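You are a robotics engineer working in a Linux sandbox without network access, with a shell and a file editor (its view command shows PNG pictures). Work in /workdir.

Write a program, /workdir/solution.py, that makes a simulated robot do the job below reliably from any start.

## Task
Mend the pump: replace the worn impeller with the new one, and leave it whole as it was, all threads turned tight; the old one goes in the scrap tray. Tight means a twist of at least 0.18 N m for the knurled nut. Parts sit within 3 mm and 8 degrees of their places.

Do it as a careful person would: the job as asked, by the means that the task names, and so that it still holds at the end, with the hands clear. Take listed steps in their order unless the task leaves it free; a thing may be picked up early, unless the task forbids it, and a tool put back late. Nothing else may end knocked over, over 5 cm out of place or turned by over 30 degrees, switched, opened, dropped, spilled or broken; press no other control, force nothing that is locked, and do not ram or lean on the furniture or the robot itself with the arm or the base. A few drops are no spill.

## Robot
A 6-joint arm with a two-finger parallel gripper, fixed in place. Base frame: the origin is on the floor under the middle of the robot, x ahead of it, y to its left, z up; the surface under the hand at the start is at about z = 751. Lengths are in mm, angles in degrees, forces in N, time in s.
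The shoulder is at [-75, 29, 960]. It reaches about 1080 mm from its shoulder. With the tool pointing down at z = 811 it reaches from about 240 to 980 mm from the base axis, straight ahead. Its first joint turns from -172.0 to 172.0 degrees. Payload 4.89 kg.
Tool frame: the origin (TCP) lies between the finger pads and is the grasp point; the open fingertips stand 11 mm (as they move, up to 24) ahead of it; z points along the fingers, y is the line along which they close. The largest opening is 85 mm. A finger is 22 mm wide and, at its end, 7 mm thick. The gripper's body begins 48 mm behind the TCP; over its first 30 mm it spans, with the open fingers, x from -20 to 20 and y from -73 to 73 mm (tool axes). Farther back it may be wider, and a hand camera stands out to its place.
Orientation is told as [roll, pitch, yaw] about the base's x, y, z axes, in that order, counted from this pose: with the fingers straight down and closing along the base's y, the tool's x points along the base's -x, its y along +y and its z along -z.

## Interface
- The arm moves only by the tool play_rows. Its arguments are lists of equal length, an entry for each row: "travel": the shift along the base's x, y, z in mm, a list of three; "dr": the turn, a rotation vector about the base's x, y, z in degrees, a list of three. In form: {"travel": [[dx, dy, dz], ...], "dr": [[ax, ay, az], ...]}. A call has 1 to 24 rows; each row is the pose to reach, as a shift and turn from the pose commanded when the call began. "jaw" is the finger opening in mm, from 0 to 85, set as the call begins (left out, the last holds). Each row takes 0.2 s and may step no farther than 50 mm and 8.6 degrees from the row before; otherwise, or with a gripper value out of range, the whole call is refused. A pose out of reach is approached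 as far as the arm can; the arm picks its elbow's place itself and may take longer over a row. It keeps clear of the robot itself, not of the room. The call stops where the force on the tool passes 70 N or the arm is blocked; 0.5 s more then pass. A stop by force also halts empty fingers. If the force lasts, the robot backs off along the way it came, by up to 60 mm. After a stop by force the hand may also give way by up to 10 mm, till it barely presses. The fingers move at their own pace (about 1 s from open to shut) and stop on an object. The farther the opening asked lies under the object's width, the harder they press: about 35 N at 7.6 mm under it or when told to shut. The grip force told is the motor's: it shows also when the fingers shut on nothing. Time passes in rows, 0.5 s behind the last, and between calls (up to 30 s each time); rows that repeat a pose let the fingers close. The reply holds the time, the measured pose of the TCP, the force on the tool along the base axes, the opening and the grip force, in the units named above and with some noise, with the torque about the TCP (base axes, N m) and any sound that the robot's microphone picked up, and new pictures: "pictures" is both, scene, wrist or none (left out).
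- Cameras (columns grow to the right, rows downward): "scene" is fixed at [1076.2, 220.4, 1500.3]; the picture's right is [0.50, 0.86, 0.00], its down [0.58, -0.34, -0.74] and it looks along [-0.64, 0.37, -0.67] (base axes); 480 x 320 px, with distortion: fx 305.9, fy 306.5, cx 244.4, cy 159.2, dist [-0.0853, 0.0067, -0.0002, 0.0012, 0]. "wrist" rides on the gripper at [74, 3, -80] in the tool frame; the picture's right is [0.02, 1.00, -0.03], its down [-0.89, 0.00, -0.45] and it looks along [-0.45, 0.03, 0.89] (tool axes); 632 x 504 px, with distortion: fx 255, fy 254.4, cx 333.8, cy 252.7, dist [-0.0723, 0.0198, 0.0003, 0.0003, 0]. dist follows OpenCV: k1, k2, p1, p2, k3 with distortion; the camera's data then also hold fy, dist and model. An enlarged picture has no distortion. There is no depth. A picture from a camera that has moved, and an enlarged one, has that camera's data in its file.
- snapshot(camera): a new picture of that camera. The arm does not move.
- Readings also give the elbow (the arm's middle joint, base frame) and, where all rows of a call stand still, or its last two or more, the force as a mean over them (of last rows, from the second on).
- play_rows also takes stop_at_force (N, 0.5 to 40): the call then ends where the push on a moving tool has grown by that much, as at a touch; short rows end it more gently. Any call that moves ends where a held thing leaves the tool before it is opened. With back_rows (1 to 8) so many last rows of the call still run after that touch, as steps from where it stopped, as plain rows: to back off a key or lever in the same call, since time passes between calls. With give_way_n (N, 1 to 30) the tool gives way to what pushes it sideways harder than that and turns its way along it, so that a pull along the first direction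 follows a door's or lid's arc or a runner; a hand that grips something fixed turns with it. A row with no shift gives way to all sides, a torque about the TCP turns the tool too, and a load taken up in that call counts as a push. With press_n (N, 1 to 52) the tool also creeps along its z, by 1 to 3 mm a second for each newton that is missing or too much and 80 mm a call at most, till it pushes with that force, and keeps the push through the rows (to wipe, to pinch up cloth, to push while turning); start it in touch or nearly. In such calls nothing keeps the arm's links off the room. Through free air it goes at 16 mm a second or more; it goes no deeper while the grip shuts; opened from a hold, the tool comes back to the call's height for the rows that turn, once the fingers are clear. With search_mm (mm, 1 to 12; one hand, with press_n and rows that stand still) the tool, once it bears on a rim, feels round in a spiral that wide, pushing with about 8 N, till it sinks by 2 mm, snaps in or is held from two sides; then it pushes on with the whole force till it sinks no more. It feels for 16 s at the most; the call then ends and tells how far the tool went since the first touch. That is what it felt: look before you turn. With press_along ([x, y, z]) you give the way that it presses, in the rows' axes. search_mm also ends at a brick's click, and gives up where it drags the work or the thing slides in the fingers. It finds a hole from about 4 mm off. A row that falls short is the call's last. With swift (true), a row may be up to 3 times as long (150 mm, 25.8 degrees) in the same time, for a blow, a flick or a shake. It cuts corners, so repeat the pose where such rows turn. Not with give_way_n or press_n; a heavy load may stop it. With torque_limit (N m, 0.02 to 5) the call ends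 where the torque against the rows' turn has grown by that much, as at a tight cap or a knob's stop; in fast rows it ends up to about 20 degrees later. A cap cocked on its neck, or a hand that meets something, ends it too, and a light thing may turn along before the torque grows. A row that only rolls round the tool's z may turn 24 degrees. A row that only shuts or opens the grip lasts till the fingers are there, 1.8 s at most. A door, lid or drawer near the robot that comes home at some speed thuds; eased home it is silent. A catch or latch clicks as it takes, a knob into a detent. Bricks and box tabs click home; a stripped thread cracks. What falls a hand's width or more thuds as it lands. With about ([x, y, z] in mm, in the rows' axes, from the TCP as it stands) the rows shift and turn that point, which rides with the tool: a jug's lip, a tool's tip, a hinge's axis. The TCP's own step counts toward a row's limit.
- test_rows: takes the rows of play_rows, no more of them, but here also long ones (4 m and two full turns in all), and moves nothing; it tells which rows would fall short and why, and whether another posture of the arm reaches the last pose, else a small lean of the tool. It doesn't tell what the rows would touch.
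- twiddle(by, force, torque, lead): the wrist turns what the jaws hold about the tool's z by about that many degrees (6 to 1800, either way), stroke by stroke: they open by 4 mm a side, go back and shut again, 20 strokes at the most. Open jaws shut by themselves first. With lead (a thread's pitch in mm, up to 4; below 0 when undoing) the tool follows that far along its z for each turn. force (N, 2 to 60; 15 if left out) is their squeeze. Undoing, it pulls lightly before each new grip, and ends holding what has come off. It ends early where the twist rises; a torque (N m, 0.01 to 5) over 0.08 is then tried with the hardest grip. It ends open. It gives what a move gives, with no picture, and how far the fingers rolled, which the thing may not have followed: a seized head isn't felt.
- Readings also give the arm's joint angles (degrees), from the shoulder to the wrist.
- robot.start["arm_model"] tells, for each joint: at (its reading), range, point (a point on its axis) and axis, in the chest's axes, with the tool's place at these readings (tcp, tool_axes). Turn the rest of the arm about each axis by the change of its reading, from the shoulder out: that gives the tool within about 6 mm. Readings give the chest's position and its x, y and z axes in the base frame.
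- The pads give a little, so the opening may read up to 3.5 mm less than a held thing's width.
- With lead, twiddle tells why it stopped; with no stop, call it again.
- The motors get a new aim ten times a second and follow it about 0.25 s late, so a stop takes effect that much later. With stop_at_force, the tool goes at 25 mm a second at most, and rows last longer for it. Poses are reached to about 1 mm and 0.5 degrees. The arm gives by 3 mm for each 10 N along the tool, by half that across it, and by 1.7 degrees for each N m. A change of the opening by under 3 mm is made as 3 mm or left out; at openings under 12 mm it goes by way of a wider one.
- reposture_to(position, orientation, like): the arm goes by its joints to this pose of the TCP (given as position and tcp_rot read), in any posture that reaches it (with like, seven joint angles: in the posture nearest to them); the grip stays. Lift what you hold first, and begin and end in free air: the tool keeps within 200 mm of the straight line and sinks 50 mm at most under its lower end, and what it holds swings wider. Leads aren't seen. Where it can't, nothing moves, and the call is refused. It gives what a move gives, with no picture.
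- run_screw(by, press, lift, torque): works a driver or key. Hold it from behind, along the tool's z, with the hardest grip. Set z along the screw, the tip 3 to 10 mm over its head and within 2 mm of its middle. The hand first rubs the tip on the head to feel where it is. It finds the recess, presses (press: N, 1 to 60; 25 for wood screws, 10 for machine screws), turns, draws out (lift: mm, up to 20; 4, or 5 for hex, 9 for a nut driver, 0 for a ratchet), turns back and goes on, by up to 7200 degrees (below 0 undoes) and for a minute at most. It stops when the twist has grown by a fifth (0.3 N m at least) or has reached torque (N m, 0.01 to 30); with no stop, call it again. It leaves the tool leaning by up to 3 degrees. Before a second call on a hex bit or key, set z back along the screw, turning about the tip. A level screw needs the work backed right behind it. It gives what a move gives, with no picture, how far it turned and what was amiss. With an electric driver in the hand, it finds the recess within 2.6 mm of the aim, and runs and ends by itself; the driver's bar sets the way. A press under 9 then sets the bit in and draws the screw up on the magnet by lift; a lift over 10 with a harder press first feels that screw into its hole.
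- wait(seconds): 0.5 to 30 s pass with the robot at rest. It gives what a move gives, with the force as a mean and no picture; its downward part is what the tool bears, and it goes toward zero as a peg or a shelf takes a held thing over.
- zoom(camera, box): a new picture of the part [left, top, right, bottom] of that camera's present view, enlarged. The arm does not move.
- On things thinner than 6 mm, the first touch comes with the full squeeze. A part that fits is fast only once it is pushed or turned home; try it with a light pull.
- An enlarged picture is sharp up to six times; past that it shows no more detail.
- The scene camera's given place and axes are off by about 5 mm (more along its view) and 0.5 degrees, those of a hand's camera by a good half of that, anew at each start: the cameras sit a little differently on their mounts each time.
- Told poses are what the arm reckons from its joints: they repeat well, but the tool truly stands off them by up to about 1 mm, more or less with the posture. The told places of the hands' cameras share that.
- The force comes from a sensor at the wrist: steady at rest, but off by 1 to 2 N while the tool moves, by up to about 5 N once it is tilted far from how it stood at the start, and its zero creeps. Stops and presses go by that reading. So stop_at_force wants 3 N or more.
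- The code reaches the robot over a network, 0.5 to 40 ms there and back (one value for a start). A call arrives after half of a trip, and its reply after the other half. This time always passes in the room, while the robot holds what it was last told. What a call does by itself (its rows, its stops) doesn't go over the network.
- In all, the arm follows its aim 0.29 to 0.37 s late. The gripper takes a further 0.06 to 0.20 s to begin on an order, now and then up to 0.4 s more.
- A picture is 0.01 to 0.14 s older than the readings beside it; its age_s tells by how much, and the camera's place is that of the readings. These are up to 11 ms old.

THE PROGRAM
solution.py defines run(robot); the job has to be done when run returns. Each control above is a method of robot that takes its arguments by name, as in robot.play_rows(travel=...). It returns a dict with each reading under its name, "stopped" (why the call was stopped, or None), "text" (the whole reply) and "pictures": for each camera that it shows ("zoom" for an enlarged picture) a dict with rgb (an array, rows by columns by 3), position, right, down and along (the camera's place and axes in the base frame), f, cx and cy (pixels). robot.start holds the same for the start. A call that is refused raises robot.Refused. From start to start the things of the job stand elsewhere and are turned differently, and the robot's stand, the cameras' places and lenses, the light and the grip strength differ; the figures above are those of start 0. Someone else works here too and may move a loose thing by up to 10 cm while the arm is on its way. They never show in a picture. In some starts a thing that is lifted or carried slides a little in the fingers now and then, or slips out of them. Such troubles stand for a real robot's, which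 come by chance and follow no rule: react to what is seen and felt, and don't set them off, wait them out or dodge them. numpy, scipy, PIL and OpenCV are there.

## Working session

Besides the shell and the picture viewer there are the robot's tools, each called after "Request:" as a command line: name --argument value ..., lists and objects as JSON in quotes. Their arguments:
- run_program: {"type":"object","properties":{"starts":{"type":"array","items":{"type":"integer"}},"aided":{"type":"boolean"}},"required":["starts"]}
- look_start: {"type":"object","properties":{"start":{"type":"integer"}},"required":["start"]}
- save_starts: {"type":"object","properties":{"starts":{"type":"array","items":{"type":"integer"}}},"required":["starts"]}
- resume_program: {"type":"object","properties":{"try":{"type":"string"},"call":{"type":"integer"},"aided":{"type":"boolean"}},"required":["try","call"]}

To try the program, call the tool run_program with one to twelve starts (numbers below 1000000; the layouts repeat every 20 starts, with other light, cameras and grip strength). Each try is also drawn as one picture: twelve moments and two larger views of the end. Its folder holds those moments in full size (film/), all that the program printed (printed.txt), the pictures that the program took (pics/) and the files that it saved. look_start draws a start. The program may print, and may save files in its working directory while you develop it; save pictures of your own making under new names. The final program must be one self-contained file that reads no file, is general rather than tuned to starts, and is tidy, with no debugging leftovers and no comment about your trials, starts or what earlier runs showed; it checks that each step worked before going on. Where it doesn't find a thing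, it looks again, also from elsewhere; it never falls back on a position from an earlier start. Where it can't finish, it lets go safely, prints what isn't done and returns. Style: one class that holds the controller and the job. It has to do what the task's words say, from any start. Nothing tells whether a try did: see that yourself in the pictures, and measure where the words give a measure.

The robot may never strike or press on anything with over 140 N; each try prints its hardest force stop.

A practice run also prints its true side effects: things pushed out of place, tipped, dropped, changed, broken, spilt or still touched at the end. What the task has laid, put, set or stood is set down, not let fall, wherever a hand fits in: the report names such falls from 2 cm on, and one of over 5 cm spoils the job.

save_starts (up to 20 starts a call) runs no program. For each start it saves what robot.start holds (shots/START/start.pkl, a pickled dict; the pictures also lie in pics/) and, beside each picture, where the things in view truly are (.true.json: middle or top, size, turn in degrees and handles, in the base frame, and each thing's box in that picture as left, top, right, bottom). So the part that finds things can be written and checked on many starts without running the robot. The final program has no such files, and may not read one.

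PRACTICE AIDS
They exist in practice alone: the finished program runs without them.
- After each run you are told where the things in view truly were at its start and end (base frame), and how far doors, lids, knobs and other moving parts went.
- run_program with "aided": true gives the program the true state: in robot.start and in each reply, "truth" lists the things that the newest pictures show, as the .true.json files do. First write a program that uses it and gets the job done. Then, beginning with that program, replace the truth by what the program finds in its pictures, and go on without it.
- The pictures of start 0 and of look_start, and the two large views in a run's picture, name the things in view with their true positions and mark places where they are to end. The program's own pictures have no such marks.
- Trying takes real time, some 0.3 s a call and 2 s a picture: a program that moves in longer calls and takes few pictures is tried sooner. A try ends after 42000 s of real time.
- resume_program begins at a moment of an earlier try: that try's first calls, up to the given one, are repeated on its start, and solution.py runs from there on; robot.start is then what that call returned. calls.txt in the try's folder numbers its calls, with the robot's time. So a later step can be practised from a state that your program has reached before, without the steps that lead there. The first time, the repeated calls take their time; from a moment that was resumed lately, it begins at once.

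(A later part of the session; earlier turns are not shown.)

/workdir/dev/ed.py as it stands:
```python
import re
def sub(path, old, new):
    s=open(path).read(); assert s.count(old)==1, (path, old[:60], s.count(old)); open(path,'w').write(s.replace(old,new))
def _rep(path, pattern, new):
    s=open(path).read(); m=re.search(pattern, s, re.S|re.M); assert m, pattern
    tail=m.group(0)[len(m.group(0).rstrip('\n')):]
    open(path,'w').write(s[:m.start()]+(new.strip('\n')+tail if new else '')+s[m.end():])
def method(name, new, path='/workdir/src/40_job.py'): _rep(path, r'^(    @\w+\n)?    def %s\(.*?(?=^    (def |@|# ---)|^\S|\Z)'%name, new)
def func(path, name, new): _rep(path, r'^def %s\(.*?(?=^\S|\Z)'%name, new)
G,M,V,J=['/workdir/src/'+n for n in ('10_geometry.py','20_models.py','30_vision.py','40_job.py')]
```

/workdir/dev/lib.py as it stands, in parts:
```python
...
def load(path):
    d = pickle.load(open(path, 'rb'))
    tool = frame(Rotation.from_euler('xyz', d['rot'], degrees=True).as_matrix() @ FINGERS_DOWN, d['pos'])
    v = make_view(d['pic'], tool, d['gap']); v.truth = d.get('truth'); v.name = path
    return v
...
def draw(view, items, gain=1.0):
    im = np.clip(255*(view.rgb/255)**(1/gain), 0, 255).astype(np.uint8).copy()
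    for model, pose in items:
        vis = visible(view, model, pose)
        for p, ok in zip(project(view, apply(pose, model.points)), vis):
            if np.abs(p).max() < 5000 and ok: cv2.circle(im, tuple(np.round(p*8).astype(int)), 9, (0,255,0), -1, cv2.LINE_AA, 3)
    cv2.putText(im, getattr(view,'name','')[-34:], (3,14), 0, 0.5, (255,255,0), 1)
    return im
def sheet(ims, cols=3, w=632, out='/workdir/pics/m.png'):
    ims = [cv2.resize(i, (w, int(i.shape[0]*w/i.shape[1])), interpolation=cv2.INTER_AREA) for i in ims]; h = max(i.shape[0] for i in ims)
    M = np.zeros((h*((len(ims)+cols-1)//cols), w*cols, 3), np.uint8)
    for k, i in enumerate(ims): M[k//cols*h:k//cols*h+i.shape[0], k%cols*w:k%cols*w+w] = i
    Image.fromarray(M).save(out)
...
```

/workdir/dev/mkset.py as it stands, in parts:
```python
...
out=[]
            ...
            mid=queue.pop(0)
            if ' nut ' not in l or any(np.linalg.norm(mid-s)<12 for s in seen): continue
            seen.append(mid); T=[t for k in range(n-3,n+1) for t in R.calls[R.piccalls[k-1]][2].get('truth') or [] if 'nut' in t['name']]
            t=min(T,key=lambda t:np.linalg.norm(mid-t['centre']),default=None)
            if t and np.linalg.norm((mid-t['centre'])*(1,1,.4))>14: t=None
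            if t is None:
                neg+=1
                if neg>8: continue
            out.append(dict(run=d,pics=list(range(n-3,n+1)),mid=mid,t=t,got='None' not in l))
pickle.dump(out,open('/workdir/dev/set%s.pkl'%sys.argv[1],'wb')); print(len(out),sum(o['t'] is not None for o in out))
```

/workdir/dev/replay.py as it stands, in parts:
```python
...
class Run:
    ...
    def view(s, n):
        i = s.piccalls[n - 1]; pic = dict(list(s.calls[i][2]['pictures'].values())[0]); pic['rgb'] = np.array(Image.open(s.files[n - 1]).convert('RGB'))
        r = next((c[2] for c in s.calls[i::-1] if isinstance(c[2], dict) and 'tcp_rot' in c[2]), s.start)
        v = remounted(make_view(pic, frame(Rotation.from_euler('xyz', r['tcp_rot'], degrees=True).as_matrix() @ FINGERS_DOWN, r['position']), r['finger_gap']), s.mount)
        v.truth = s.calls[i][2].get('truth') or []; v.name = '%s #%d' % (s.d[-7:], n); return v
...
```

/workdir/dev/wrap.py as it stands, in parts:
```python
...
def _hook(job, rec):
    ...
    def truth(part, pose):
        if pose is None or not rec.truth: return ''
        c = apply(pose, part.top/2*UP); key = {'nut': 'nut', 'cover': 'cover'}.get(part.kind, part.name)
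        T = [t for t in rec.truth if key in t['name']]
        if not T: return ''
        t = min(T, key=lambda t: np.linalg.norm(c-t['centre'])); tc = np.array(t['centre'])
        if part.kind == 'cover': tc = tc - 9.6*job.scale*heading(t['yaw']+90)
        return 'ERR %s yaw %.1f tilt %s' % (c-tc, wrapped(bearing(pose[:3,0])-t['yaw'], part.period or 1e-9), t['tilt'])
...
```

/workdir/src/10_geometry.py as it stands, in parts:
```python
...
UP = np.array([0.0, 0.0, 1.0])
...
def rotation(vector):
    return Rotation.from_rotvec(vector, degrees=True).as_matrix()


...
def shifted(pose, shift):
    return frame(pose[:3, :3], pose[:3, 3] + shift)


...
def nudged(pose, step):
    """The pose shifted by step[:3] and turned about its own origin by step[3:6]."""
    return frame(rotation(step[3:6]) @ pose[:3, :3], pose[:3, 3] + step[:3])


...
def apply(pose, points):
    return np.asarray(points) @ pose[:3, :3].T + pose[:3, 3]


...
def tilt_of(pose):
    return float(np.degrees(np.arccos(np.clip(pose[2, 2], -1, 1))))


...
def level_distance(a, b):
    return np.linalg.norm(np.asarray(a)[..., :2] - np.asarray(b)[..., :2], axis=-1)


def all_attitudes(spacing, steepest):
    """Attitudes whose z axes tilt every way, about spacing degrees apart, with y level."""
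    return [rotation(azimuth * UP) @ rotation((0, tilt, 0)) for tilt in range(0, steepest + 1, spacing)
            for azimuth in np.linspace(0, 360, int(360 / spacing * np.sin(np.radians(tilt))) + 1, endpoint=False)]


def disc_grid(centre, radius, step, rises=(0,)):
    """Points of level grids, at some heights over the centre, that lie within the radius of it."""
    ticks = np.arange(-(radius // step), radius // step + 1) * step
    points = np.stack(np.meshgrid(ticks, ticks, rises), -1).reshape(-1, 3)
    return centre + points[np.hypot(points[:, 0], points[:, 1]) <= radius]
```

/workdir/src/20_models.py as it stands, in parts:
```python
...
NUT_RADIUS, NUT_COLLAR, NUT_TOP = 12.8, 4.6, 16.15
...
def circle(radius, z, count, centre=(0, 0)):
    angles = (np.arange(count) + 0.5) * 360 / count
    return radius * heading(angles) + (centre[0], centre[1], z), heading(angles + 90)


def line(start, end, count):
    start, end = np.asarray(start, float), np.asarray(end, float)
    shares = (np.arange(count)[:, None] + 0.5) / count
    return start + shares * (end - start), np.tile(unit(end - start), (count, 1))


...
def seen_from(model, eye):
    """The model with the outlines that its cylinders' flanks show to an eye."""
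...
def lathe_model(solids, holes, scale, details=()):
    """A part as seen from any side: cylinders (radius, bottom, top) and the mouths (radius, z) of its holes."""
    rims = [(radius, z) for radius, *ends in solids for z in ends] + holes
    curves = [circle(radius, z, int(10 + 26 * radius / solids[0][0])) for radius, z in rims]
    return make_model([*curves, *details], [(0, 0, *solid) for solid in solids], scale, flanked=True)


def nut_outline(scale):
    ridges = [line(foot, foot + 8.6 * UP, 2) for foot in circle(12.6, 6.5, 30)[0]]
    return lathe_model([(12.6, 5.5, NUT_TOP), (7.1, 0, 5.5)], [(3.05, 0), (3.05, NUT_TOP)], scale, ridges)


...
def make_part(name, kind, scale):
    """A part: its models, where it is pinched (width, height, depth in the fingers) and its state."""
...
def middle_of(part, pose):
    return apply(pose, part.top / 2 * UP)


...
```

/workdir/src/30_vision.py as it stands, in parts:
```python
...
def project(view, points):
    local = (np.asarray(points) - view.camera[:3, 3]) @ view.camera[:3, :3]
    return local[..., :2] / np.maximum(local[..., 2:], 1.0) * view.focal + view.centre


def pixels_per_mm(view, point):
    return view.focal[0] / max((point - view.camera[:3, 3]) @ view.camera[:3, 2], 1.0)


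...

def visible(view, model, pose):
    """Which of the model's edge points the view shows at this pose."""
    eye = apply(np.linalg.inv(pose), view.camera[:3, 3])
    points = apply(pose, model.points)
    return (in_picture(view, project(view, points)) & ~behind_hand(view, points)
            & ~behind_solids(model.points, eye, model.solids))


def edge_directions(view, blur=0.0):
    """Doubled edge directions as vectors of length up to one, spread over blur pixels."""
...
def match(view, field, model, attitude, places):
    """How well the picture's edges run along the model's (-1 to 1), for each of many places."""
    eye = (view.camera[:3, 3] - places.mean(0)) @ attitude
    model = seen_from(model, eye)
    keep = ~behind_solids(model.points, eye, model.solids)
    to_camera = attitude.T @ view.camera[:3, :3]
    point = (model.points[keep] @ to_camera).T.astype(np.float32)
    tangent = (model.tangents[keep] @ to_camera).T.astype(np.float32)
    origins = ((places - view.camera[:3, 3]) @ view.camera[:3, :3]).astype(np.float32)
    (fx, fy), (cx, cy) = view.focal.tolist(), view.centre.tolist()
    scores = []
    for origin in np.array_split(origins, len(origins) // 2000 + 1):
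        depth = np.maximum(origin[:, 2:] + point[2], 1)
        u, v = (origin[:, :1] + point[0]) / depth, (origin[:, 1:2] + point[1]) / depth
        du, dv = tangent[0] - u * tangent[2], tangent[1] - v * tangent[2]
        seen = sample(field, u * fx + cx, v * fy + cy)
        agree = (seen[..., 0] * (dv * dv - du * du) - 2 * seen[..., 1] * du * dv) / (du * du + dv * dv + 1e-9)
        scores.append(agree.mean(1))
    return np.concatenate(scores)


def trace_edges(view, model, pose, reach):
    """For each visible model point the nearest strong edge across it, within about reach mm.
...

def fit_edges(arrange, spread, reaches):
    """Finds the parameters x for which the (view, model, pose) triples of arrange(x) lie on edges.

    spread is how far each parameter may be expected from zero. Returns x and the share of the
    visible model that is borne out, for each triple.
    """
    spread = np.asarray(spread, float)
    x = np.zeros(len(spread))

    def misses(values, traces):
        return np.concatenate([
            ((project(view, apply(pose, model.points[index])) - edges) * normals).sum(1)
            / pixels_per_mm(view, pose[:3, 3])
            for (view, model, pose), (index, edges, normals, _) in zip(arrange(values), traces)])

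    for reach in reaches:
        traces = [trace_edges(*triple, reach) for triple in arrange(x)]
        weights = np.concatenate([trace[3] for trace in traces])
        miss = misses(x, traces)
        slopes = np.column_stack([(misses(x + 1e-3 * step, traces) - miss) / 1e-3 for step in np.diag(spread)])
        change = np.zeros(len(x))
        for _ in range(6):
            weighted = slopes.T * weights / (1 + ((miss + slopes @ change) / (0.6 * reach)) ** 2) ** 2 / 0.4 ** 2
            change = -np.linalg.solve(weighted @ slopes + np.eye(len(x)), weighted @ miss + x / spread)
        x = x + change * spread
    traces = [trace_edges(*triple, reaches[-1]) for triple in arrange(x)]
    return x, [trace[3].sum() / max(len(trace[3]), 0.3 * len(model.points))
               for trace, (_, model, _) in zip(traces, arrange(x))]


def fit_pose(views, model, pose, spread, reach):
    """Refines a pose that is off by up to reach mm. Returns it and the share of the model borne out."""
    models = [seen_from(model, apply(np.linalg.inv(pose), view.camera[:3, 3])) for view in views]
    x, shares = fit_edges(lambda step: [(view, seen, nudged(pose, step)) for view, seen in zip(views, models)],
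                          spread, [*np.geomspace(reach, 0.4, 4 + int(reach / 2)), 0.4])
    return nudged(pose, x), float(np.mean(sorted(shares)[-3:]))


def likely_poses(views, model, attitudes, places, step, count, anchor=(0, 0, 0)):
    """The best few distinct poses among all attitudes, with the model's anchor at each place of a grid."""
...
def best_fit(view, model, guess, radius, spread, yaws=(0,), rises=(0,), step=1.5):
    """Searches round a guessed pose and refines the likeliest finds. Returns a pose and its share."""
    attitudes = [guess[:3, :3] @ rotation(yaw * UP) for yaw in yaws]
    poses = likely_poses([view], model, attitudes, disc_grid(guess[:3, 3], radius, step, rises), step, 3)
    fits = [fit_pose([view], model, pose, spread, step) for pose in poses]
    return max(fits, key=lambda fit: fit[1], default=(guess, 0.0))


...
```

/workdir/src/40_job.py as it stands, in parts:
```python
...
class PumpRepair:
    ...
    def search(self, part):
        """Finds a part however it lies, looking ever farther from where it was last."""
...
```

View /workdir/pics/m.png

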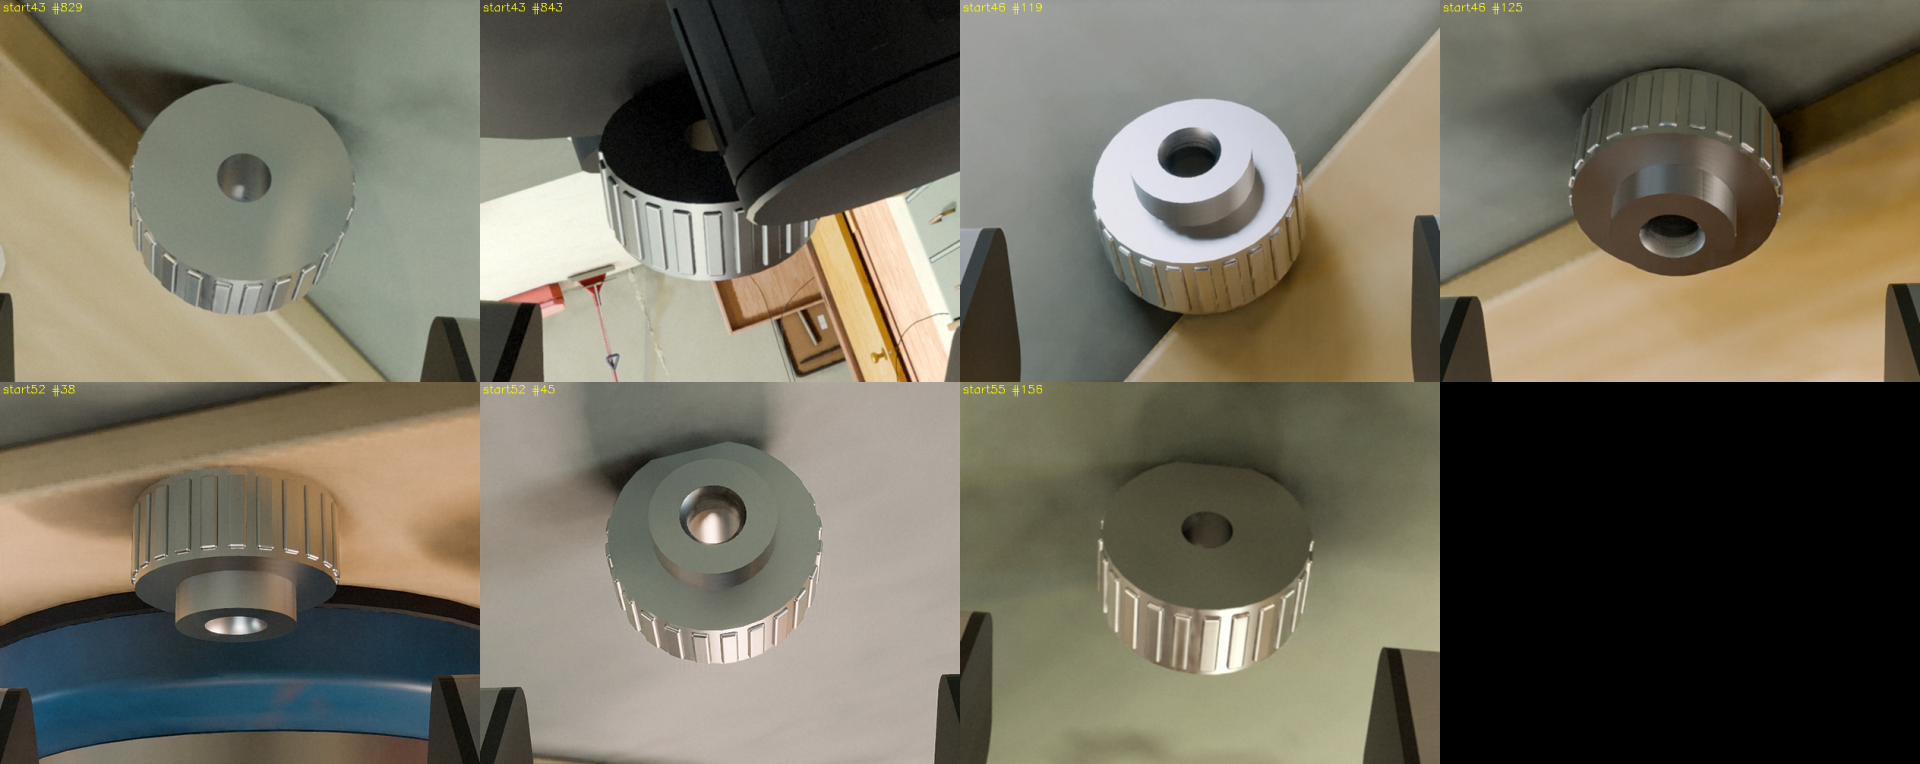

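```bash
cd /workdir && cat > dev/t6.py <<'EOF'
exec(open('/workdir/dev/replay.py').read())
ims=[]
def mk(p,scale):
    ridges=[line(foot,foot+8.6*UP,2) for foot in circle(12.6,6.5,30)[0]]
    return lathe_model([(12.6,5.5+p[0],NUT_TOP),(7.1+p[1],p[3],5.5+p[0])],[(3.6+p[2],p[3]),(3.05,NUT_TOP)],scale)
for s,n in ((46,119),(46,125),(52,38),(52,45)):
    d='/workdir/runs/014_start%d'%s; R=Run(d); v=R.view(n); F=[f for f in pickle.load(open(d+'/rec.pkl','rb'))['fits'] if f['pic']==n][0]; q=F['pose']
    m=mk(np.zeros(4),R.scale); mid=apply(q,8*UP)
    fits=[fit_pose([v],m,p,(3,3,3,8,8,8),1.5) for p in likely_poses([v],m,all_attitudes(10,180),disc_grid(mid,5,1,range(-6,7,1)),1,5,8*UP)]
    q,sh=max(fits,key=lambda f:f[1])
    x,shs=fit_edges(lambda x:[(v,mk(x[6:],R.scale),nudged(q,x))],[3,3,3,5,5,5,1,1,1,1],(1,.8,.6,.5,.4,.3,.3))
    print(s,n,R.scale,'old %.2f new %.2f'%(F['share'],sh),x,shs,tilt_of(nudged(q,x)))
    ims.append(draw(v,[(mk(x[6:],R.scale),nudged(q,x))],1.3))
sheet(ims,4,480)
EOF
python3 dev/t6.py
```

```text
46 119 1.0956 old 0.64 new 0.75 [-0.22  0.45 -0.87  0.17  0.54  0.11 -0.27  0.    0.    0.  ] [np.float64(0.7578968183739243)] 26.96835215541032
46 125 1.0956 old 0.65 new 0.72 [-0.3   0.08  0.31  0.57  0.45  0.22  0.05 -0.01  0.18  0.26] [np.float64(0.7220332540423046)] 158.979841408453
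52 38 1.0211 old 0.59 new 0.61 [ 0.05  0.68  0.02 -1.5  -0.13  0.   -0.6   0.36  0.31  0.22] [np.float64(0.7736120208493408)] 179.7988145785922
52 45 1.0211 old 0.62 new 0.64 [ 0.48 -0.32  0.34  0.16  0.3   0.22 -0.08  0.    0.    0.  ] [np.float64(0.6467191977375837)] 91.45221810522834
```

View /workdir/pics/m.png

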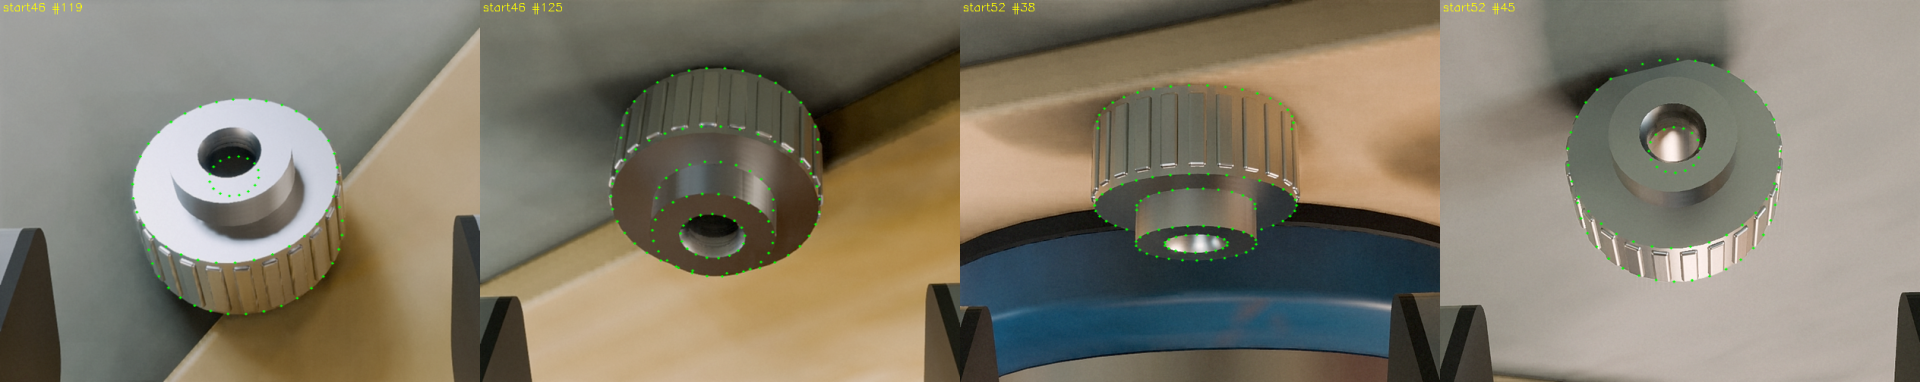

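```bash
cd /workdir && python3 - <<'EOF'
exec(open('dev/ed.py').read())
sub(M,"""    ridges = [line(foot, foot + 8.6 * UP, 2) for foot in circle(12.6, 6.5, 30)[0]]
    return lathe_model([(12.6, 5.5, NUT_TOP), (7.1, 0, 5.5)], [(3.05, 0), (3.05, NUT_TOP)], scale, ridges)""",
"""    ridges = [line(foot, foot + 8.6 * UP, 2) for foot in circle(12.6, 6.5, 30)[0]]
    return lathe_model([(12.6, 5.1, NUT_TOP), (7.3, 0.2, 5.1)], [(3.85, 0.2), (3.05, NUT_TOP)], scale, ridges)""")
EOF
python3 dev/t4.py 014 | grep -E "true 1|true 9|neg"
```

```text
41 #607 true 90 err [-0.3  0.6  1. ] 90:0.60/181 82:0.47/142 95:0.48/130 89:0.46/110 151:0.29/52 [0.58 0.56 0.61 0.62]  1.7s
43 #825 true 90 err [-0.6 -1.2  4.3] 91:0.60/210 90:0.61/209 78:0.41/79 79:0.41/68 149:0.27/50 [0.63 0.59 0.56 0.56]  1.8s
43 #839 true 128 err [-0.4 -0.6  4.8] 129:0.61/216 128:0.59/195 45:0.48/88 43:0.47/82 56:0.45/76 [0.53 0.57 0.59 0.68]  1.9s
46 #115 true 153 err [-0.9  0.8  5.4] 154:0.61/207 154:0.61/206 25:0.49/108 17:0.41/62 166:0.34/59 [0.67 0.56 0.56 0.6 ]  1.8s
46 #121 true 160 err [-1.3  0.7  4.3] 161:0.58/175 161:0.58/174 18:0.47/89 28:0.35/65 12:0.41/57 [0.62 0.51 0.55 0.57]  1.8s
48 #279 true 180 err [ 0.   0.7 -0.8] 172:0.42/108 171:0.42/106 5:0.41/80 29:0.30/54 11:0.30/40 [0.45 0.36 0.42 0.39]  1.7s
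51 #23 true 180 err [ 1.1  0.9 -3.9] 175:0.39/100 166:0.36/95 166:0.35/93 8:0.37/65 8:0.32/53 [0.2  0.4  0.43 0.34]  1.7s
52 #24 true 180 err [-1.   0.7  2.3] 177:0.49/156 178:0.50/151 169:0.31/78 7:0.38/65 7:0.35/58 [0.39 0.51 0.51 0.46]  1.7s
52 #41 true 90 err [-4.6  2.5  0.9] 90:0.50/142 90:0.50/141 79:0.45/92 76:0.42/70 132:0.29/62 [0.44 0.46 0.5  0.56]  1.7s
52 #51 true 180 err [-0.3 -0.6  5.6] 179:0.48/148 175:0.44/128 4:0.41/86 4:0.43/85 4:0.40/77 [0.09 0.52 0.55 0.37]  1.8s
52 #351 true 180 err [-1.6 -0.2  5.7] 179:0.58/178 176:0.52/157 2:0.49/90 155:0.34/82 8:0.39/65 [0.59 0.56 0.59 0.46]  1.7s
55 #76 true 90 err [ 5.5  9.4 -1.5] 103:0.37/99 78:0.39/61 63:0.29/51 29:0.29/44 47:0.25/40 [0.33 0.28 0.36 0.43]  1.7s
55 #152 true 90 err [1.  0.1 2.2] 90:0.48/160 102:0.40/95 78:0.37/67 29:0.27/50 62:0.30/48 [0.46 0.46 0.51 0.42]  1.7s
neg [46.95 39.2  35.64 35.31 28.7  28.41 23.94 20.33 20.26 17.52 13.4  12.24 10.5   5.52  3.76  2.27  2.02  1.13 -0.18 -0.97 -0.99 -1.7  -3.4  -4.17 -5.34]
```

```bash
cd /workdir && python3 - <<'EOF'
exec(open('dev/ed.py').read())
sub(V,"def fit_edges(arrange, spread, reaches):","def fit_edges(arrange, spread, reaches, start=0.0):")
sub(V,"    x = np.zeros(len(spread))\n","    x = np.zeros(len(spread)) + start\n")
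func(V,'fit_pose','''
def fit_pose(view, model, pose, spread, reach):
    """Refines a pose that is off by up to reach mm. Returns it and the share of the model borne out."""
    model = seen_in(view, model, pose)
    x, shares = fit_edges(lambda step: [(view, model, nudged(pose, step))], spread,
                          [*np.geomspace(reach, 0.4, 4 + int(reach / 2)), 0.4])
    return nudged(pose, x), shares[0]


def evidence(view, model, pose):
    """About how many of the model's points are borne out, going by the direction with the fewest edges."""
    _, _, normals, weights = trace_edges(view, seen_in(view, model, pose), pose, 0.4)
    return 2 * np.linalg.eigvalsh(normals.T * (weights - 0.1) @ normals)[0]


def fit_from_afar(views, model, pose):
    """Refines a pose on views that disagree by a few mm. Returns it and its evidence in the best three."""
    def arrange(x):
        return [(view, seen, shifted(nudged(pose, x), view.camera[:3, :2] @ offset))
                for view, seen, offset in zip(views, models, x[6:].reshape(-1, 2))]

    grid = disc_grid(0, 5, 0.8)
    fields = [edge_directions(view, 0.4 * pixels_per_mm(view, pose[:3, 3])) for view in views]
    for reach in (2.5, 1.5):
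        models = [seen_in(view, model, pose) for view in views]
        offsets = [grid[match(view, field, model, pose[:3, :3], pose[:3, 3] + grid @ view.camera[:3, :3].T).argmax(), :2]
                   for view, field in zip(views, fields)]
        x, _ = fit_edges(arrange, [6, 6, 12, 8, 8, 8] + [1.5] * 2 * len(views), np.geomspace(reach, 0.4, 5),
                         np.append(np.zeros(6), offsets))
        found, pose = sorted(evidence(*triple) for triple in arrange(x)), nudged(pose, x)
    return pose, np.mean(found[-3:])
''')
sub(V,'''def visible(view, model, pose):''','''def seen_in(view, model, pose):
    return seen_from(model, apply(np.linalg.inv(pose), view.camera[:3, 3]))


def visible(view, model, pose):''')
sub(V,"fit_pose([view], model, pose, spread, step)","fit_pose(view, model, pose, spread, step)")
EOF
cat > dev/t4.py <<'EOF'
exec(open('/workdir/dev/replay.py').read())
from multiprocessing import Pool
cv2.setNumThreads(1)
S=[o for k in sys.argv[1:] for o in pickle.load(open('/workdir/dev/set%s.pkl'%k,'rb'))]; RR={d:Run(d) for d in {o['run'] for o in S}}
def one(o):
    R=RR[o['run']]; views=[R.view(n) for n in o['pics']]; part=make_part('n',o.get('kind','nut'),R.scale); middle=o['mid']
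    step=np.sqrt(part.radius)/1.8; t0=time.process_time()
    places=disc_grid(middle,4*step,step,np.arange(-24,25,1.5*step))
    poses=likely_poses(views,part.outline,all_attitudes(15,part.steepest),places,step,8,part.top/2*UP)
    fits=sorted((fit_from_afar(views,part.outline,p) for p in poses),key=lambda f:-f[1]); q=fits[0][0]; t=o['t']
    s='%s %s %s %s %.1fs'%(views[0].name[5:],part.kind,'true %d err %s'%(t['tilt'],np.round(middle_of(part,q)-t['centre'],1)) if t else 'NEG',' '.join('%.0f:%d'%(tilt_of(f[0]),f[1]) for f in fits[:5]),time.process_time()-t0)
    return s,fits[0][1]
with Pool(2) as P: res=P.map(one,S)
for o,(s,sh) in zip(S,res):
    if o['t'] or o.get('kind','nut')!='nut': print(s)
print('neg',np.sort([r[1] for o,r in zip(S,res) if not o['t']])[::-1][:25])
EOF
python3 - <<'EOF'
s=open('/workdir/dev/mkset.py').read()
s=s.replace("if ' nut ' not in l or any(","kind=next(k for k in ('nut','cover','impeller') if k in l); key=kind if kind!='impeller' else l.split()[2]+' impeller'\n            if any(").replace("if 'nut' in t['name']]","if key in t['name']]").replace("(1,1,.4))>14","(1,1,.4))>(14 if kind=='nut' else 25)").replace("dict(run=d,","dict(kind=kind,run=d,").replace("if neg>8:","if neg>8 and kind=='nut':")
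open('/workdir/dev/mkset.py','w').write(s)
EOF
python3 dev/mkset.py 014; python3 dev/mkset.py 013; python3 dev/t4.py 014
```

```text
94 34
0 0
41 #10 impeller true 0 err [-0.1 -0.2  0.1] 1:53 1:52 180:38 180:38 180:38 1.4s
41 #607 nut true 90 err [-0.4  0.5  1.2] 90:62 90:61 85:54 28:15 159:14 2.2s
43 #10 impeller true 0 err [-0.1 -0.5  1.7] 0:45 0:45 0:44 180:31 180:31 1.4s
43 #19 nut true 0 err [ 0.1 -1.4  6.1] 0:47 0:46 1:45 180:29 10:29 2.1s
43 #825 nut true 90 err [-1.2 -1.6  6.9] 90:71 90:71 90:69 93:38 79:27 2.1s
43 #839 nut true 128 err [-0.6 -1.1  6.3] 128:75 128:75 128:75 52:41 52:41 2.2s
43 #846 nut true 0 err [ 0.2 -1.   6. ] 1:43 2:42 2:41 3:39 5:26 2.1s
43 #1299 nut true 0 err [-0.1 -1.1  6.7] 1:43 2:42 2:42 1:41 2:38 2.0s
46 #10 impeller true 0 err [-1.   0.3  0. ] 0:57 0:57 0:57 0:56 179:43 1.3s
46 #19 nut true 0 err [-0.6  0.9  5.3] 0:49 1:48 1:48 0:47 180:31 2.1s
46 #33 nut true 0 err [-0.7  0.9  3.9] 1:44 1:43 2:41 5:19 25:19 2.1s
46 #54 impeller true 8 err [-0.5 -0.1  0.7] 8:51 8:50 8:48 171:37 167:16 1.4s
46 #74 cover true 16 err [-11.2   2.    3.5] 16:42 13:17 12:10 40:6 24:5 0.8s
46 #96 nut true 0 err [-1.3  0.9  6. ] 1:49 1:48 1:48 1:48 5:29 2.0s
46 #115 nut true 153 err [-1.   0.8  5.8] 154:71 154:70 154:70 26:40 26:40 2.2s
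46 #121 nut true 160 err [-1.4  0.9  5.9] 161:62 161:62 19:36 18:36 28:23 2.2s
46 #128 nut true 0 err [-1.3  0.9  5.4] 1:50 1:49 1:49 179:33 5:26 2.2s
48 #10 impeller true 0 err [ 1.   0.2 -0.5] 0:46 180:31 14:28 143:27 14:25 1.4s
48 #19 nut true 0 err [-1.7 -1.8  5.5] 1:54 1:54 1:54 1:53 179:40 2.3s
48 #43 impeller NEG 75:0 75:0 108:0 105:0 74:-1 1.4s
48 #48 impeller true 9 err [-0.1 -0.4  0.1] 8:56 2:27 1:25 168:21 168:20 1.4s
48 #65 impeller NEG 76:0 106:0 79:0 103:-1 74:-1 1.4s
48 #69 impeller NEG 159:17 162:14 167:14 170:13 166:10 1.3s
48 #74 impeller NEG 103:-2 107:-3 106:-3 106:-3 118:-3 1.4s
48 #79 impeller NEG 120:1 134:0 121:-1 75:-1 105:-1 1.4s
48 #84 impeller NEG 75:-2 76:-2 76:-2 76:-2 75:-2 1.4s
48 #88 impeller NEG 75:-2 75:-2 74:-3 105:-3 105:-3 1.4s
48 #93 impeller NEG 77:-2 77:-2 78:-3 77:-3 78:-3 1.4s
48 #97 impeller NEG 77:-3 77:-3 74:-3 73:-3 87:-3 1.4s
48 #102 impeller NEG 75:-1 119:-1 105:-1 106:-1 118:-1 1.4s
48 #106 impeller NEG 103:-2 103:-2 73:-2 74:-3 103:-3 1.4s
48 #111 impeller NEG 104:-2 104:-2 71:-3 74:-3 106:-3 1.4s
48 #115 impeller NEG 72:-2 105:-2 105:-2 108:-2 105:-2 1.4s
48 #120 impeller NEG 105:-3 104:-3 104:-3 104:-3 104:-3 1.4s
48 #124 impeller NEG 106:-2 106:-3 106:-3 106:-3 105:-3 1.4s
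48 #129 impeller NEG 88:-2 88:-2 75:-2 88:-2 88:-2 1.4s
48 #133 impeller NEG 73:-3 73:-3 73:-3 73:-3 73:-3 1.4s
48 #138 impeller NEG 109:-2 109:-2 109:-2 118:-3 109:-3 1.4s
48 #142 impeller NEG 118:16 118:15 121:14 136:11 150:10 1.4s
48 #148 impeller NEG 106:-1 106:-1 106:-2 106:-2 75:-2 1.5s
48 #152 impeller NEG 106:1 106:-1 106:-1 75:-2 105:-2 1.4s
48 #157 impeller NEG 59:-2 60:-2 77:-2 58:-2 57:-3 1.4s
48 #162 impeller NEG 125:3 164:1 59:0 59:0 59:0 1.4s
48 #166 impeller NEG 61:4 61:3 61:2 76:2 61:2 1.4s
48 #173 impeller NEG 105:-2 118:-3 121:-3 108:-3 108:-3 1.4s
48 #177 impeller NEG 119:-1 110:-2 107:-2 121:-2 110:-3 1.4s
48 #183 impeller true 0 err [ 0.6 -0.3  0.6] 0:52 1:51 2:38 180:33 180:33 1.4s
48 #205 nut true 0 err [-1.2 -1.6  5.6] 0:54 0:54 0:53 1:53 178:34 2.3s
48 #279 nut true 180 err [-0.4 -0.4  5. ] 179:56 179:55 179:54 2:28 12:16 2.1s
51 #10 impeller true 0 err [ 1.7 -1.   0.6] 1:55 1:54 180:41 180:40 180:40 1.4s
51 #23 nut true 180 err [ 0.3 -0.9  3.8] 178:45 178:45 154:26 3:25 2:24 2.3s
52 #10 impeller true 0 err [-0.2  0.2  0.3] 0:52 0:51 0:50 180:35 180:33 1.5s
52 #24 nut true 180 err [-1.3  0.1  4.9] 179:56 179:55 3:28 3:28 172:27 2.4s
52 #41 nut true 90 err [-0.4 -0.1  3.7] 90:70 90:66 90:48 90:47 90:47 2.4s
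52 #51 nut true 180 err [-1.  -0.2  5.7] 178:56 178:56 5:28 4:28 4:28 2.3s
52 #351 nut true 180 err [-1.7 -0.2  6.3] 179:62 179:62 180:62 1:32 154:26 2.3s
55 #10 impeller true 0 err [ 1.4  0.8 -0.6] 1:49 180:35 180:35 14:24 142:24 1.4s
55 #76 nut true 90 err [ 4.6  5.6 -0.2] 91:30 79:19 66:16 46:16 34:14 2.2s
55 #152 nut true 90 err [0.8 0.8 0.4] 90:54 102:32 67:28 78:22 78:20 2.1s
55 #159 nut true 0 err [0.5 0.6 3.5] 2:36 2:36 178:21 25:19 6:18 2.2s
neg [17.7  16.77 12.77 12.04 11.43 11.16 11.   10.85  8.25  7.4   5.68  4.64  4.13  3.12  1.95  1.73  1.34  1.3   1.26  0.45  0.09 -0.13 -0.22 -1.2  -1.6 ]
```

```bash
cd /workdir && sed -i 's/circle(12.6, 6.5, 30)/circle(NUT_RADIUS, 6.5, 30)/; s/lathe_model(\[(12.6, 5.1, NUT_TOP)/lathe_model([(NUT_RADIUS, 5.1, NUT_TOP)/' src/20_models.py && python3 dev/t4.py 014 | grep -E "nut|neg" | cut -c1-70 && cat > dev/t7.py <<'EOF'
exec(open('/workdir/dev/replay.py').read())
from multiprocessing import Pool
cv2.setNumThreads(1)
S=[]; RR={}
for d in sorted(glob.glob('/workdir/runs/%s_start*'%sys.argv[1])):
    try: R=RR[d]=Run(d)
    except StopIteration: continue
    n=0; seen=[]
    for l in R.L:
        m=re.match(r'  c\d+ \w+ pic (\d+)',l)
        if m: n=int(m[1])
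        if l.startswith('INJECT') or l.startswith('> set_down'): seen=[]
        if l.startswith('> search'): name=l[9:].strip()
        if l.startswith('< glimpses'):
            c=np.array(re.search(r'\[(.*?)\]',l)[1].split(),float)
            if any(np.linalg.norm(c-s)<5 for s in seen): continue
            seen.append(c); key='nut' if 'nut' in name else name
            T=[t for t in R.calls[R.piccalls[n-1]][2].get('truth') or [] if key in t['name']]
            if T or len(seen)<8: S.append(dict(run=d,n=n,c=c,T=T,kind=name.split()[-1]))
def one(o):
    R=RR[o['run']]; view=R.view(o['n']); part=make_part('n',o['kind'],R.scale); step=np.sqrt(part.radius)/2; t0=time.process_time()
    places=disc_grid(o['c'],110,step)
    standing=[rotation(yaw*UP) for yaw in range(0,max(part.period,1),5)]
    poses=[fit_pose(view,model,pose,(4,4,12,8,8,8),step)[0] for model,att in ((part.model,standing),(part.outline,all_attitudes(22,part.steepest))) for pose in likely_poses([view],model,att,places,step,int(sys.argv[2]),part.top/2*UP)]
    ev=np.array([evidence(view,part.outline,p) for p in poses]); px=project(view,np.array([middle_of(part,p) for p in poses])); used=np.zeros(len(ev),bool); out=[]
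    for t in o['T']:
        c=np.array(t['centre']); e=view.camera[:3,3]; hit=e+(c-e)*(o['c'][2]-e[2])/(c[2]-e[2])
        near=np.linalg.norm(px-project(view,c),axis=1)/pixels_per_mm(view,c)<part.radius*(0.8 if o['kind']=='nut' else .4); used|=np.linalg.norm(px-project(view,c),axis=1)/pixels_per_mm(view,c)<part.radius*1.3
        if level_distance(hit,o['c'])<108 and abs(c[2]-o['c'][2])<45:
            u=np.round(project(view,c)).astype(int); im=np.pad(draw(view,[],1.2),((60,60),(60,60),(0,0)))[max(u[1],0):u[1]+120,max(u[0],0):u[0]+120].copy()
            out.append((ev[near].max(initial=-9),view.name,o['kind'],t['tilt'],round(c[2]-o['c'][2]),im))
    return out,ev[~used].max(initial=-9),time.process_time()-t0,o['kind']
with Pool(2) as P: res=P.map(one,S)
A=sorted([a for r in res for a in r[0]],key=lambda a:a[0])
print(len(S),len(A),np.round([a[0] for a in A])); print('neg',np.sort([round(r[1]) for r in res])[::-1][:50],np.mean([r[2] for r in res]))
for a in A[:16]: print(round(a[0]),*a[1:5])
sheet([a[5] for a in A[:16]],8,200)
EOF
python3 dev/t7.py 014 8
```

```text
41 #607 nut true 90 err [-0.4  0.4  0.7] 90:63 90:63 85:51 150:17 64:1
43 #19 nut true 0 err [ 0.3 -0.9  3.5] 0:47 0:47 0:47 0:47 175:29 2.2s
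43 #825 nut true 90 err [-1.  -1.4  6.3] 91:69 91:68 91:68 80:27 80:26
43 #839 nut true 128 err [-0.3 -0.9  4.7] 128:73 128:72 128:72 52:40 5
43 #846 nut true 0 err [ 0.1 -0.8  3.2] 1:48 1:48 1:47 1:46 3:36 2.1s
43 #1299 nut true 0 err [ 0.1 -0.8  3.3] 1:47 1:47 1:47 1:47 1:46 2.1s
46 #19 nut true 0 err [-0.4  0.7  2.2] 0:50 0:50 0:48 179:30 21:18 2.4
46 #33 nut true 0 err [-0.8  1.1  2.5] 1:50 0:49 1:49 179:34 6:22 2.2s
46 #96 nut true 0 err [-1.   0.8  2.7] 1:53 1:53 1:53 1:52 1:52 2.3s
46 #115 nut true 153 err [-0.9  0.7  4.6] 154:73 154:73 154:72 27:44 2
46 #121 nut true 160 err [-1.3  0.9  4.7] 161:65 161:65 20:42 20:42 15
46 #128 nut true 0 err [-1.1  0.7  2.3] 1:53 1:53 0:52 1:52 179:36 2.2
48 #19 nut true 0 err [-1.  -0.9  2.6] 1:54 1:54 1:54 1:53 179:40 2.3s
48 #205 nut true 0 err [-0.5 -0.9  2.8] 1:54 1:53 1:53 1:53 179:36 2.2
48 #279 nut true 180 err [-0.1 -0.4  2.7] 179:56 179:55 179:54 3:32 1:
51 #23 nut true 180 err [ 0.5 -0.8  3.3] 179:49 172:33 2:31 2:30 2:29 
52 #24 nut true 180 err [-1.1  0.3  2.5] 179:55 179:53 180:52 0:32 0:3
52 #41 nut true 90 err [-0.2  0.1  2.5] 90:67 90:66 90:50 90:49 90:49 
52 #51 nut true 180 err [-1.1  0.2  3.3] 178:56 178:55 3:32 3:32 2:29 
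52 #351 nut true 180 err [-1.4  0.8  3.2] 179:60 179:60 180:59 1:36 1:
55 #76 nut true 90 err [ 4.6  6.3 -2.5] 90:30 80:18 47:16 26:13 28:12 
55 #152 nut true 90 err [-0.2  0.9  2.8] 90:53 102:32 67:30 79:21 79:2
55 #159 nut true 0 err [0.7 0.9 2.6] 1:42 1:42 179:29 5:25 22:17 2.0s
neg [17.7  16.77 15.64 14.33 11.06  7.27  7.22  6.8   6.05  5.74  4.68
250 65 [ 7. 10. 11. 16. 21. 21. 23. 23. 24. 27. 29. 29. 29. 30. 32. 32. 32. 32. 32. 33. 33. 34. 35. 35. 36. 36. 37. 38. 38. 38. 38. 40. 40. 40. 42. 43. 44. 45. 45. 45. 45. 46. 46. 47. 47. 48. 48. 49. 49.
 49. 50. 51. 51. 52. 53. 53. 53. 54. 55. 55. 57. 58. 59. 61. 65.]
neg [58 56 42 40 40 39 37 31 31 31 31 29 28 27 27 26 22 22 22 21 21 20 20 19 19 19 19 19 18 18 18 17 17 17 17 17 17 17 16 16 16 16 16 15 15 15 15 14 14 14] 1.8839415338360002
7 start41 #41 nut 90 -6
10 start41 #64 nut 90 -6
11 start43 #48 nut 90 -5
16 start43 #845 nut 0 -10
21 start55 #158 nut 0 -9
21 start52 #79 nut 0 -8
23 start55 #74 nut 0 -9
23 start43 #58 nut 0 -10
24 start55 #49 nut 0 -9
27 start48 #42 impeller 9 -16
29 start43 #859 nut 0 -10
29 start43 #834 nut 128 1
29 start46 #18 nut 0 -5
30 start41 #64 nut 0 -10
32 start52 #40 nut 90 -4
32 start52 #55 nut 180 -8
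```

View /workdir/pics/m.png

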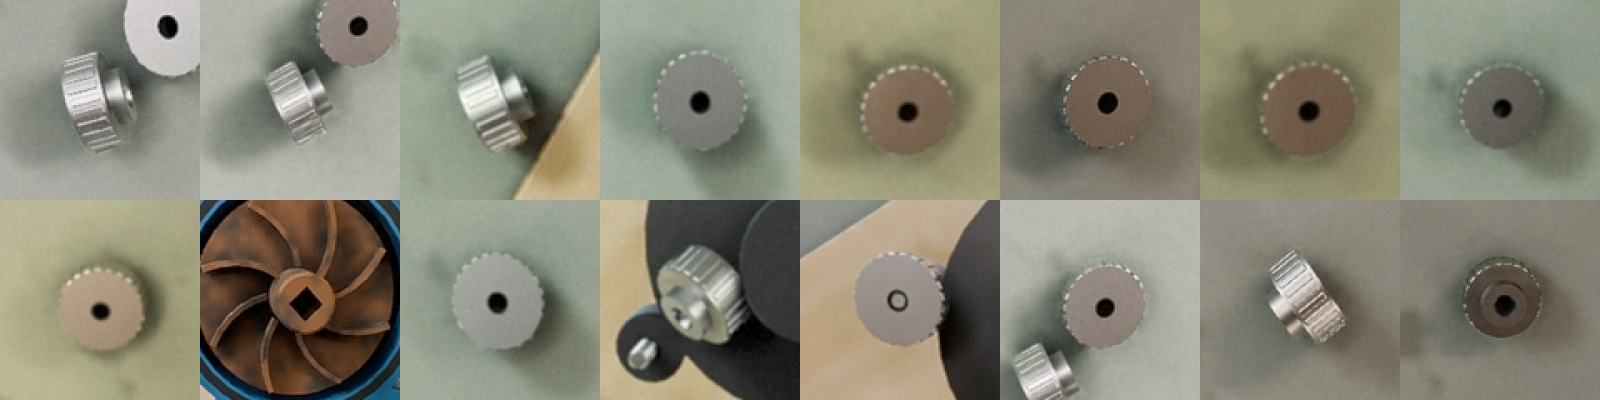

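```bash
cd /workdir && python3 - <<'EOF'
exec(open('dev/ed.py').read())
sub(V,'''        agree = (seen[..., 0] * (dv * dv - du * du) - 2 * seen[..., 1] * du * dv) / (du * du + dv * dv + 1e-9)
        scores.append(agree.mean(1))
''','''        cos, sin = np.array([dv * dv - du * du, -2 * du * dv]) / (du * du + dv * dv + 1e-9)
        agree = seen[..., 0] * cos + seen[..., 1] * sin
        one_sided = np.hypot((agree * cos).mean(1), (agree * sin).mean(1)) if model.flanked else 0
        scores.append(agree.mean(1) - one_sided)
''')
EOF
sed -i 's/all_attitudes(22,/all_attitudes(15,/' dev/t7.py; python3 dev/t7.py 014 8 | head -8; python3 dev/t4.py 014 | grep -E "true|neg" | cut -c1-76
```

```text
250 65 [ 7. 10. 16. 18. 21. 21. 21. 24. 25. 29. 29. 30. 31. 32. 32. 33. 33. 34. 34. 35. 35. 36. 36. 36. 37. 37. 37. 38. 38. 38. 38. 39. 42. 44. 45. 45. 45. 45. 46. 46. 47. 47. 47. 48. 48. 49. 49. 49. 50.
 50. 51. 51. 51. 52. 53. 53. 53. 54. 54. 55. 55. 56. 57. 59. 68.]
neg [58 44 44 42 41 38 38 38 37 37 37 35 33 30 30 30 29 29 25 23 22 22 22 21 20 19 19 19 18 18 18 18 18 18 17 17 17 17 17 16 16 16 16 16 16 15 15 15 15 15] 3.8317897671
7 start41 #41 nut 90 -6
10 start41 #64 nut 90 -6
16 start43 #845 nut 0 -10
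18 start55 #151 nut 90 -5
21 start43 #58 nut 0 -10
Still running in the background as job /tmp/bash_jobs.1000/e73b4710b452 (pid 4660).
```

```bash
cd /workdir && tail -n +9 /tmp/bash_jobs.1000/e73b4710b452/stdout; cat > dev/t8.py <<'EOF'
exec(open('/workdir/dev/replay.py').read())
R=Run('/workdir/runs/014_start41'); ims=[]
for n in (41,64):
    view=R.view(n); t=[t for t in view.truth if 'nut' in t['name'] and t['tilt']==90][0]; c=np.array(t['centre']); part=make_part('n','nut',R.scale); step=np.sqrt(part.radius)/2
    for st in (step,step/2):
        P=likely_poses([view],part.outline,all_attitudes(15,180),disc_grid(c+6*UP,8,st),st,3,part.top/2*UP); f=edge_directions(view,0.4*st*pixels_per_mm(view,c))
        for p in P:
            q=fit_pose(view,part.outline,p,(4,4,12,8,8,8),st)[0]; print(n,st,round(tilt_of(p)),match(view,f,part.outline,p[:3,:3],p[None,:3,3]),round(tilt_of(q)),evidence(view,part.outline,q),middle_of(part,q)-c)
            u=np.round(project(view,c)).astype(int); ims.append(draw(view,[(seen_in(view,part.outline,q),q)])[u[1]-50:u[1]+50,u[0]-50:u[0]+50])
sheet(ims,6,250)
EOF
python3 dev/t8.py
```

```text
41 #10 impeller true 0 err [-0.1 -0.2  0.1] 1:53 1:52 180:38 180:38 180:38 1
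41 #607 nut true 90 err [-0.4  0.4  0.7] 90:63 90:63 85:51 150:17 64:14 2.1s
43 #10 impeller true 0 err [-0.1 -0.5  1.7] 0:45 0:45 0:44 180:31 180:31 1.3
43 #19 nut true 0 err [ 0.3 -0.9  3.5] 0:47 0:47 0:47 0:47 175:29 2.1s
43 #825 nut true 90 err [-1.  -1.4  6.3] 91:69 91:68 91:68 80:27 80:26 2.2s
43 #839 nut true 128 err [-0.3 -0.9  4.7] 128:73 128:72 128:72 52:40 52:39 2
43 #846 nut true 0 err [ 0.1 -0.8  3.2] 1:48 1:48 1:47 1:46 3:36 2.3s
43 #1299 nut true 0 err [ 0.1 -0.8  3.3] 1:47 1:47 1:47 1:47 1:46 2.3s
46 #10 impeller true 0 err [-1.   0.3  0. ] 0:57 0:57 0:57 0:56 179:43 1.4s
46 #19 nut true 0 err [-0.4  0.7  2.2] 0:50 0:50 0:48 179:30 21:18 2.2s
46 #33 nut true 0 err [-0.8  1.1  2.5] 1:50 0:49 1:49 179:34 6:22 2.2s
46 #54 impeller true 8 err [-0.5 -0.1  0.7] 8:51 8:50 8:48 171:37 167:16 1.5
46 #74 cover true 16 err [-11.2   2.    3.5] 16:42 13:17 12:10 40:6 24:5 0.8
46 #96 nut true 0 err [-1.   0.8  2.7] 1:53 1:53 1:53 1:52 1:52 2.2s
46 #115 nut true 153 err [-0.9  0.7  4.6] 154:73 154:73 154:72 27:44 27:44 2
46 #121 nut true 160 err [-1.3  0.9  4.7] 161:65 161:65 20:42 20:42 15:33 2.
46 #128 nut true 0 err [-1.1  0.7  2.3] 1:53 1:53 0:52 1:52 179:36 2.2s
48 #10 impeller true 0 err [ 1.   0.2 -0.5] 0:46 180:31 14:28 143:27 14:25 1
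48 #19 nut true 0 err [-1.  -0.9  2.6] 1:54 1:54 1:54 1:53 179:40 2.1s
48 #48 impeller true 9 err [-0.1 -0.4  0.1] 8:56 2:27 1:25 168:21 168:20 1.5
48 #183 impeller true 0 err [ 0.6 -0.3  0.6] 0:52 1:51 2:38 180:33 180:33 1.
48 #205 nut true 0 err [-0.5 -0.9  2.8] 1:54 1:53 1:53 1:53 179:36 2.0s
48 #279 nut true 180 err [-0.1 -0.4  2.7] 179:56 179:55 179:54 3:32 1:31 2.0
51 #10 impeller true 0 err [ 1.7 -1.   0.6] 1:55 1:54 180:41 180:40 180:40 1
51 #23 nut true 180 err [ 0.5 -0.8  3.3] 179:49 172:33 2:31 2:30 2:29 2.1s
52 #10 impeller true 0 err [-0.2  0.2  0.3] 0:52 0:51 0:50 180:35 180:33 1.4
52 #24 nut true 180 err [-1.1  0.3  2.5] 179:55 179:53 180:52 0:32 0:32 2.3s
52 #41 nut true 90 err [-0.2  0.1  2.5] 90:67 90:66 90:50 90:49 90:49 2.2s
52 #51 nut true 180 err [-1.1  0.2  3.3] 178:56 178:55 3:32 3:32 2:29 2.3s
52 #351 nut true 180 err [-1.4  0.8  3.2] 179:60 179:60 180:59 1:36 1:35 2.1
55 #10 impeller true 0 err [ 1.4  0.8 -0.6] 1:49 180:35 180:35 14:24 142:24 
55 #76 nut true 90 err [ 4.6  6.3 -2.5] 90:30 80:18 47:16 26:13 28:12 2.1s
55 #152 nut true 90 err [-0.2  0.9  2.8] 90:53 102:32 67:30 79:21 79:20 2.1s
55 #159 nut true 0 err [0.7 0.9 2.6] 1:42 1:42 179:29 5:25 22:17 2.2s
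neg [17.7  16.77 15.64 14.33 11.06  7.27  7.22  6.8   6.05  5.74  4.68  4.13
41 1.8359956426963544 60 [0.4] 62 13.669422115195747 [-1.92  1.11  9.44]
41 1.8359956426963544 120 [0.35] 119 14.653843447140341 [-6.69  5.19 16.31]
41 1.8359956426963544 75 [0.33] 75 9.876539903817646 [3.73 1.59 7.74]
41 0.9179978213481772 60 [0.42] 67 18.037475914781687 [-0.72  0.21  6.83]
41 0.9179978213481772 90 [0.4] 92 47.60838167640225 [-2.11  1.48  7.66]
41 0.9179978213481772 75 [0.38] 75 11.54909255360792 [4.61 2.3  6.9 ]
64 1.8359956426963544 15 [0.37] 15 5.583625152463724 [-5.96 -4.11  8.06]
64 1.8359956426963544 150 [0.36] 144 13.621201337056263 [-4.19 -5.86  6.7 ]
64 1.8359956426963544 60 [0.35] 61 9.610748194567922 [-4.77 -3.49  1.38]
64 0.9179978213481772 90 [0.43] 91 45.21348815107742 [-3.28 -2.97 14.04]
64 0.9179978213481772 90 [0.43] 89 47.658197453385675 [-6.1  -7.   15.35]
64 0.9179978213481772 60 [0.41] 61 12.52600798763359 [-1.55 -0.64  2.02]
```

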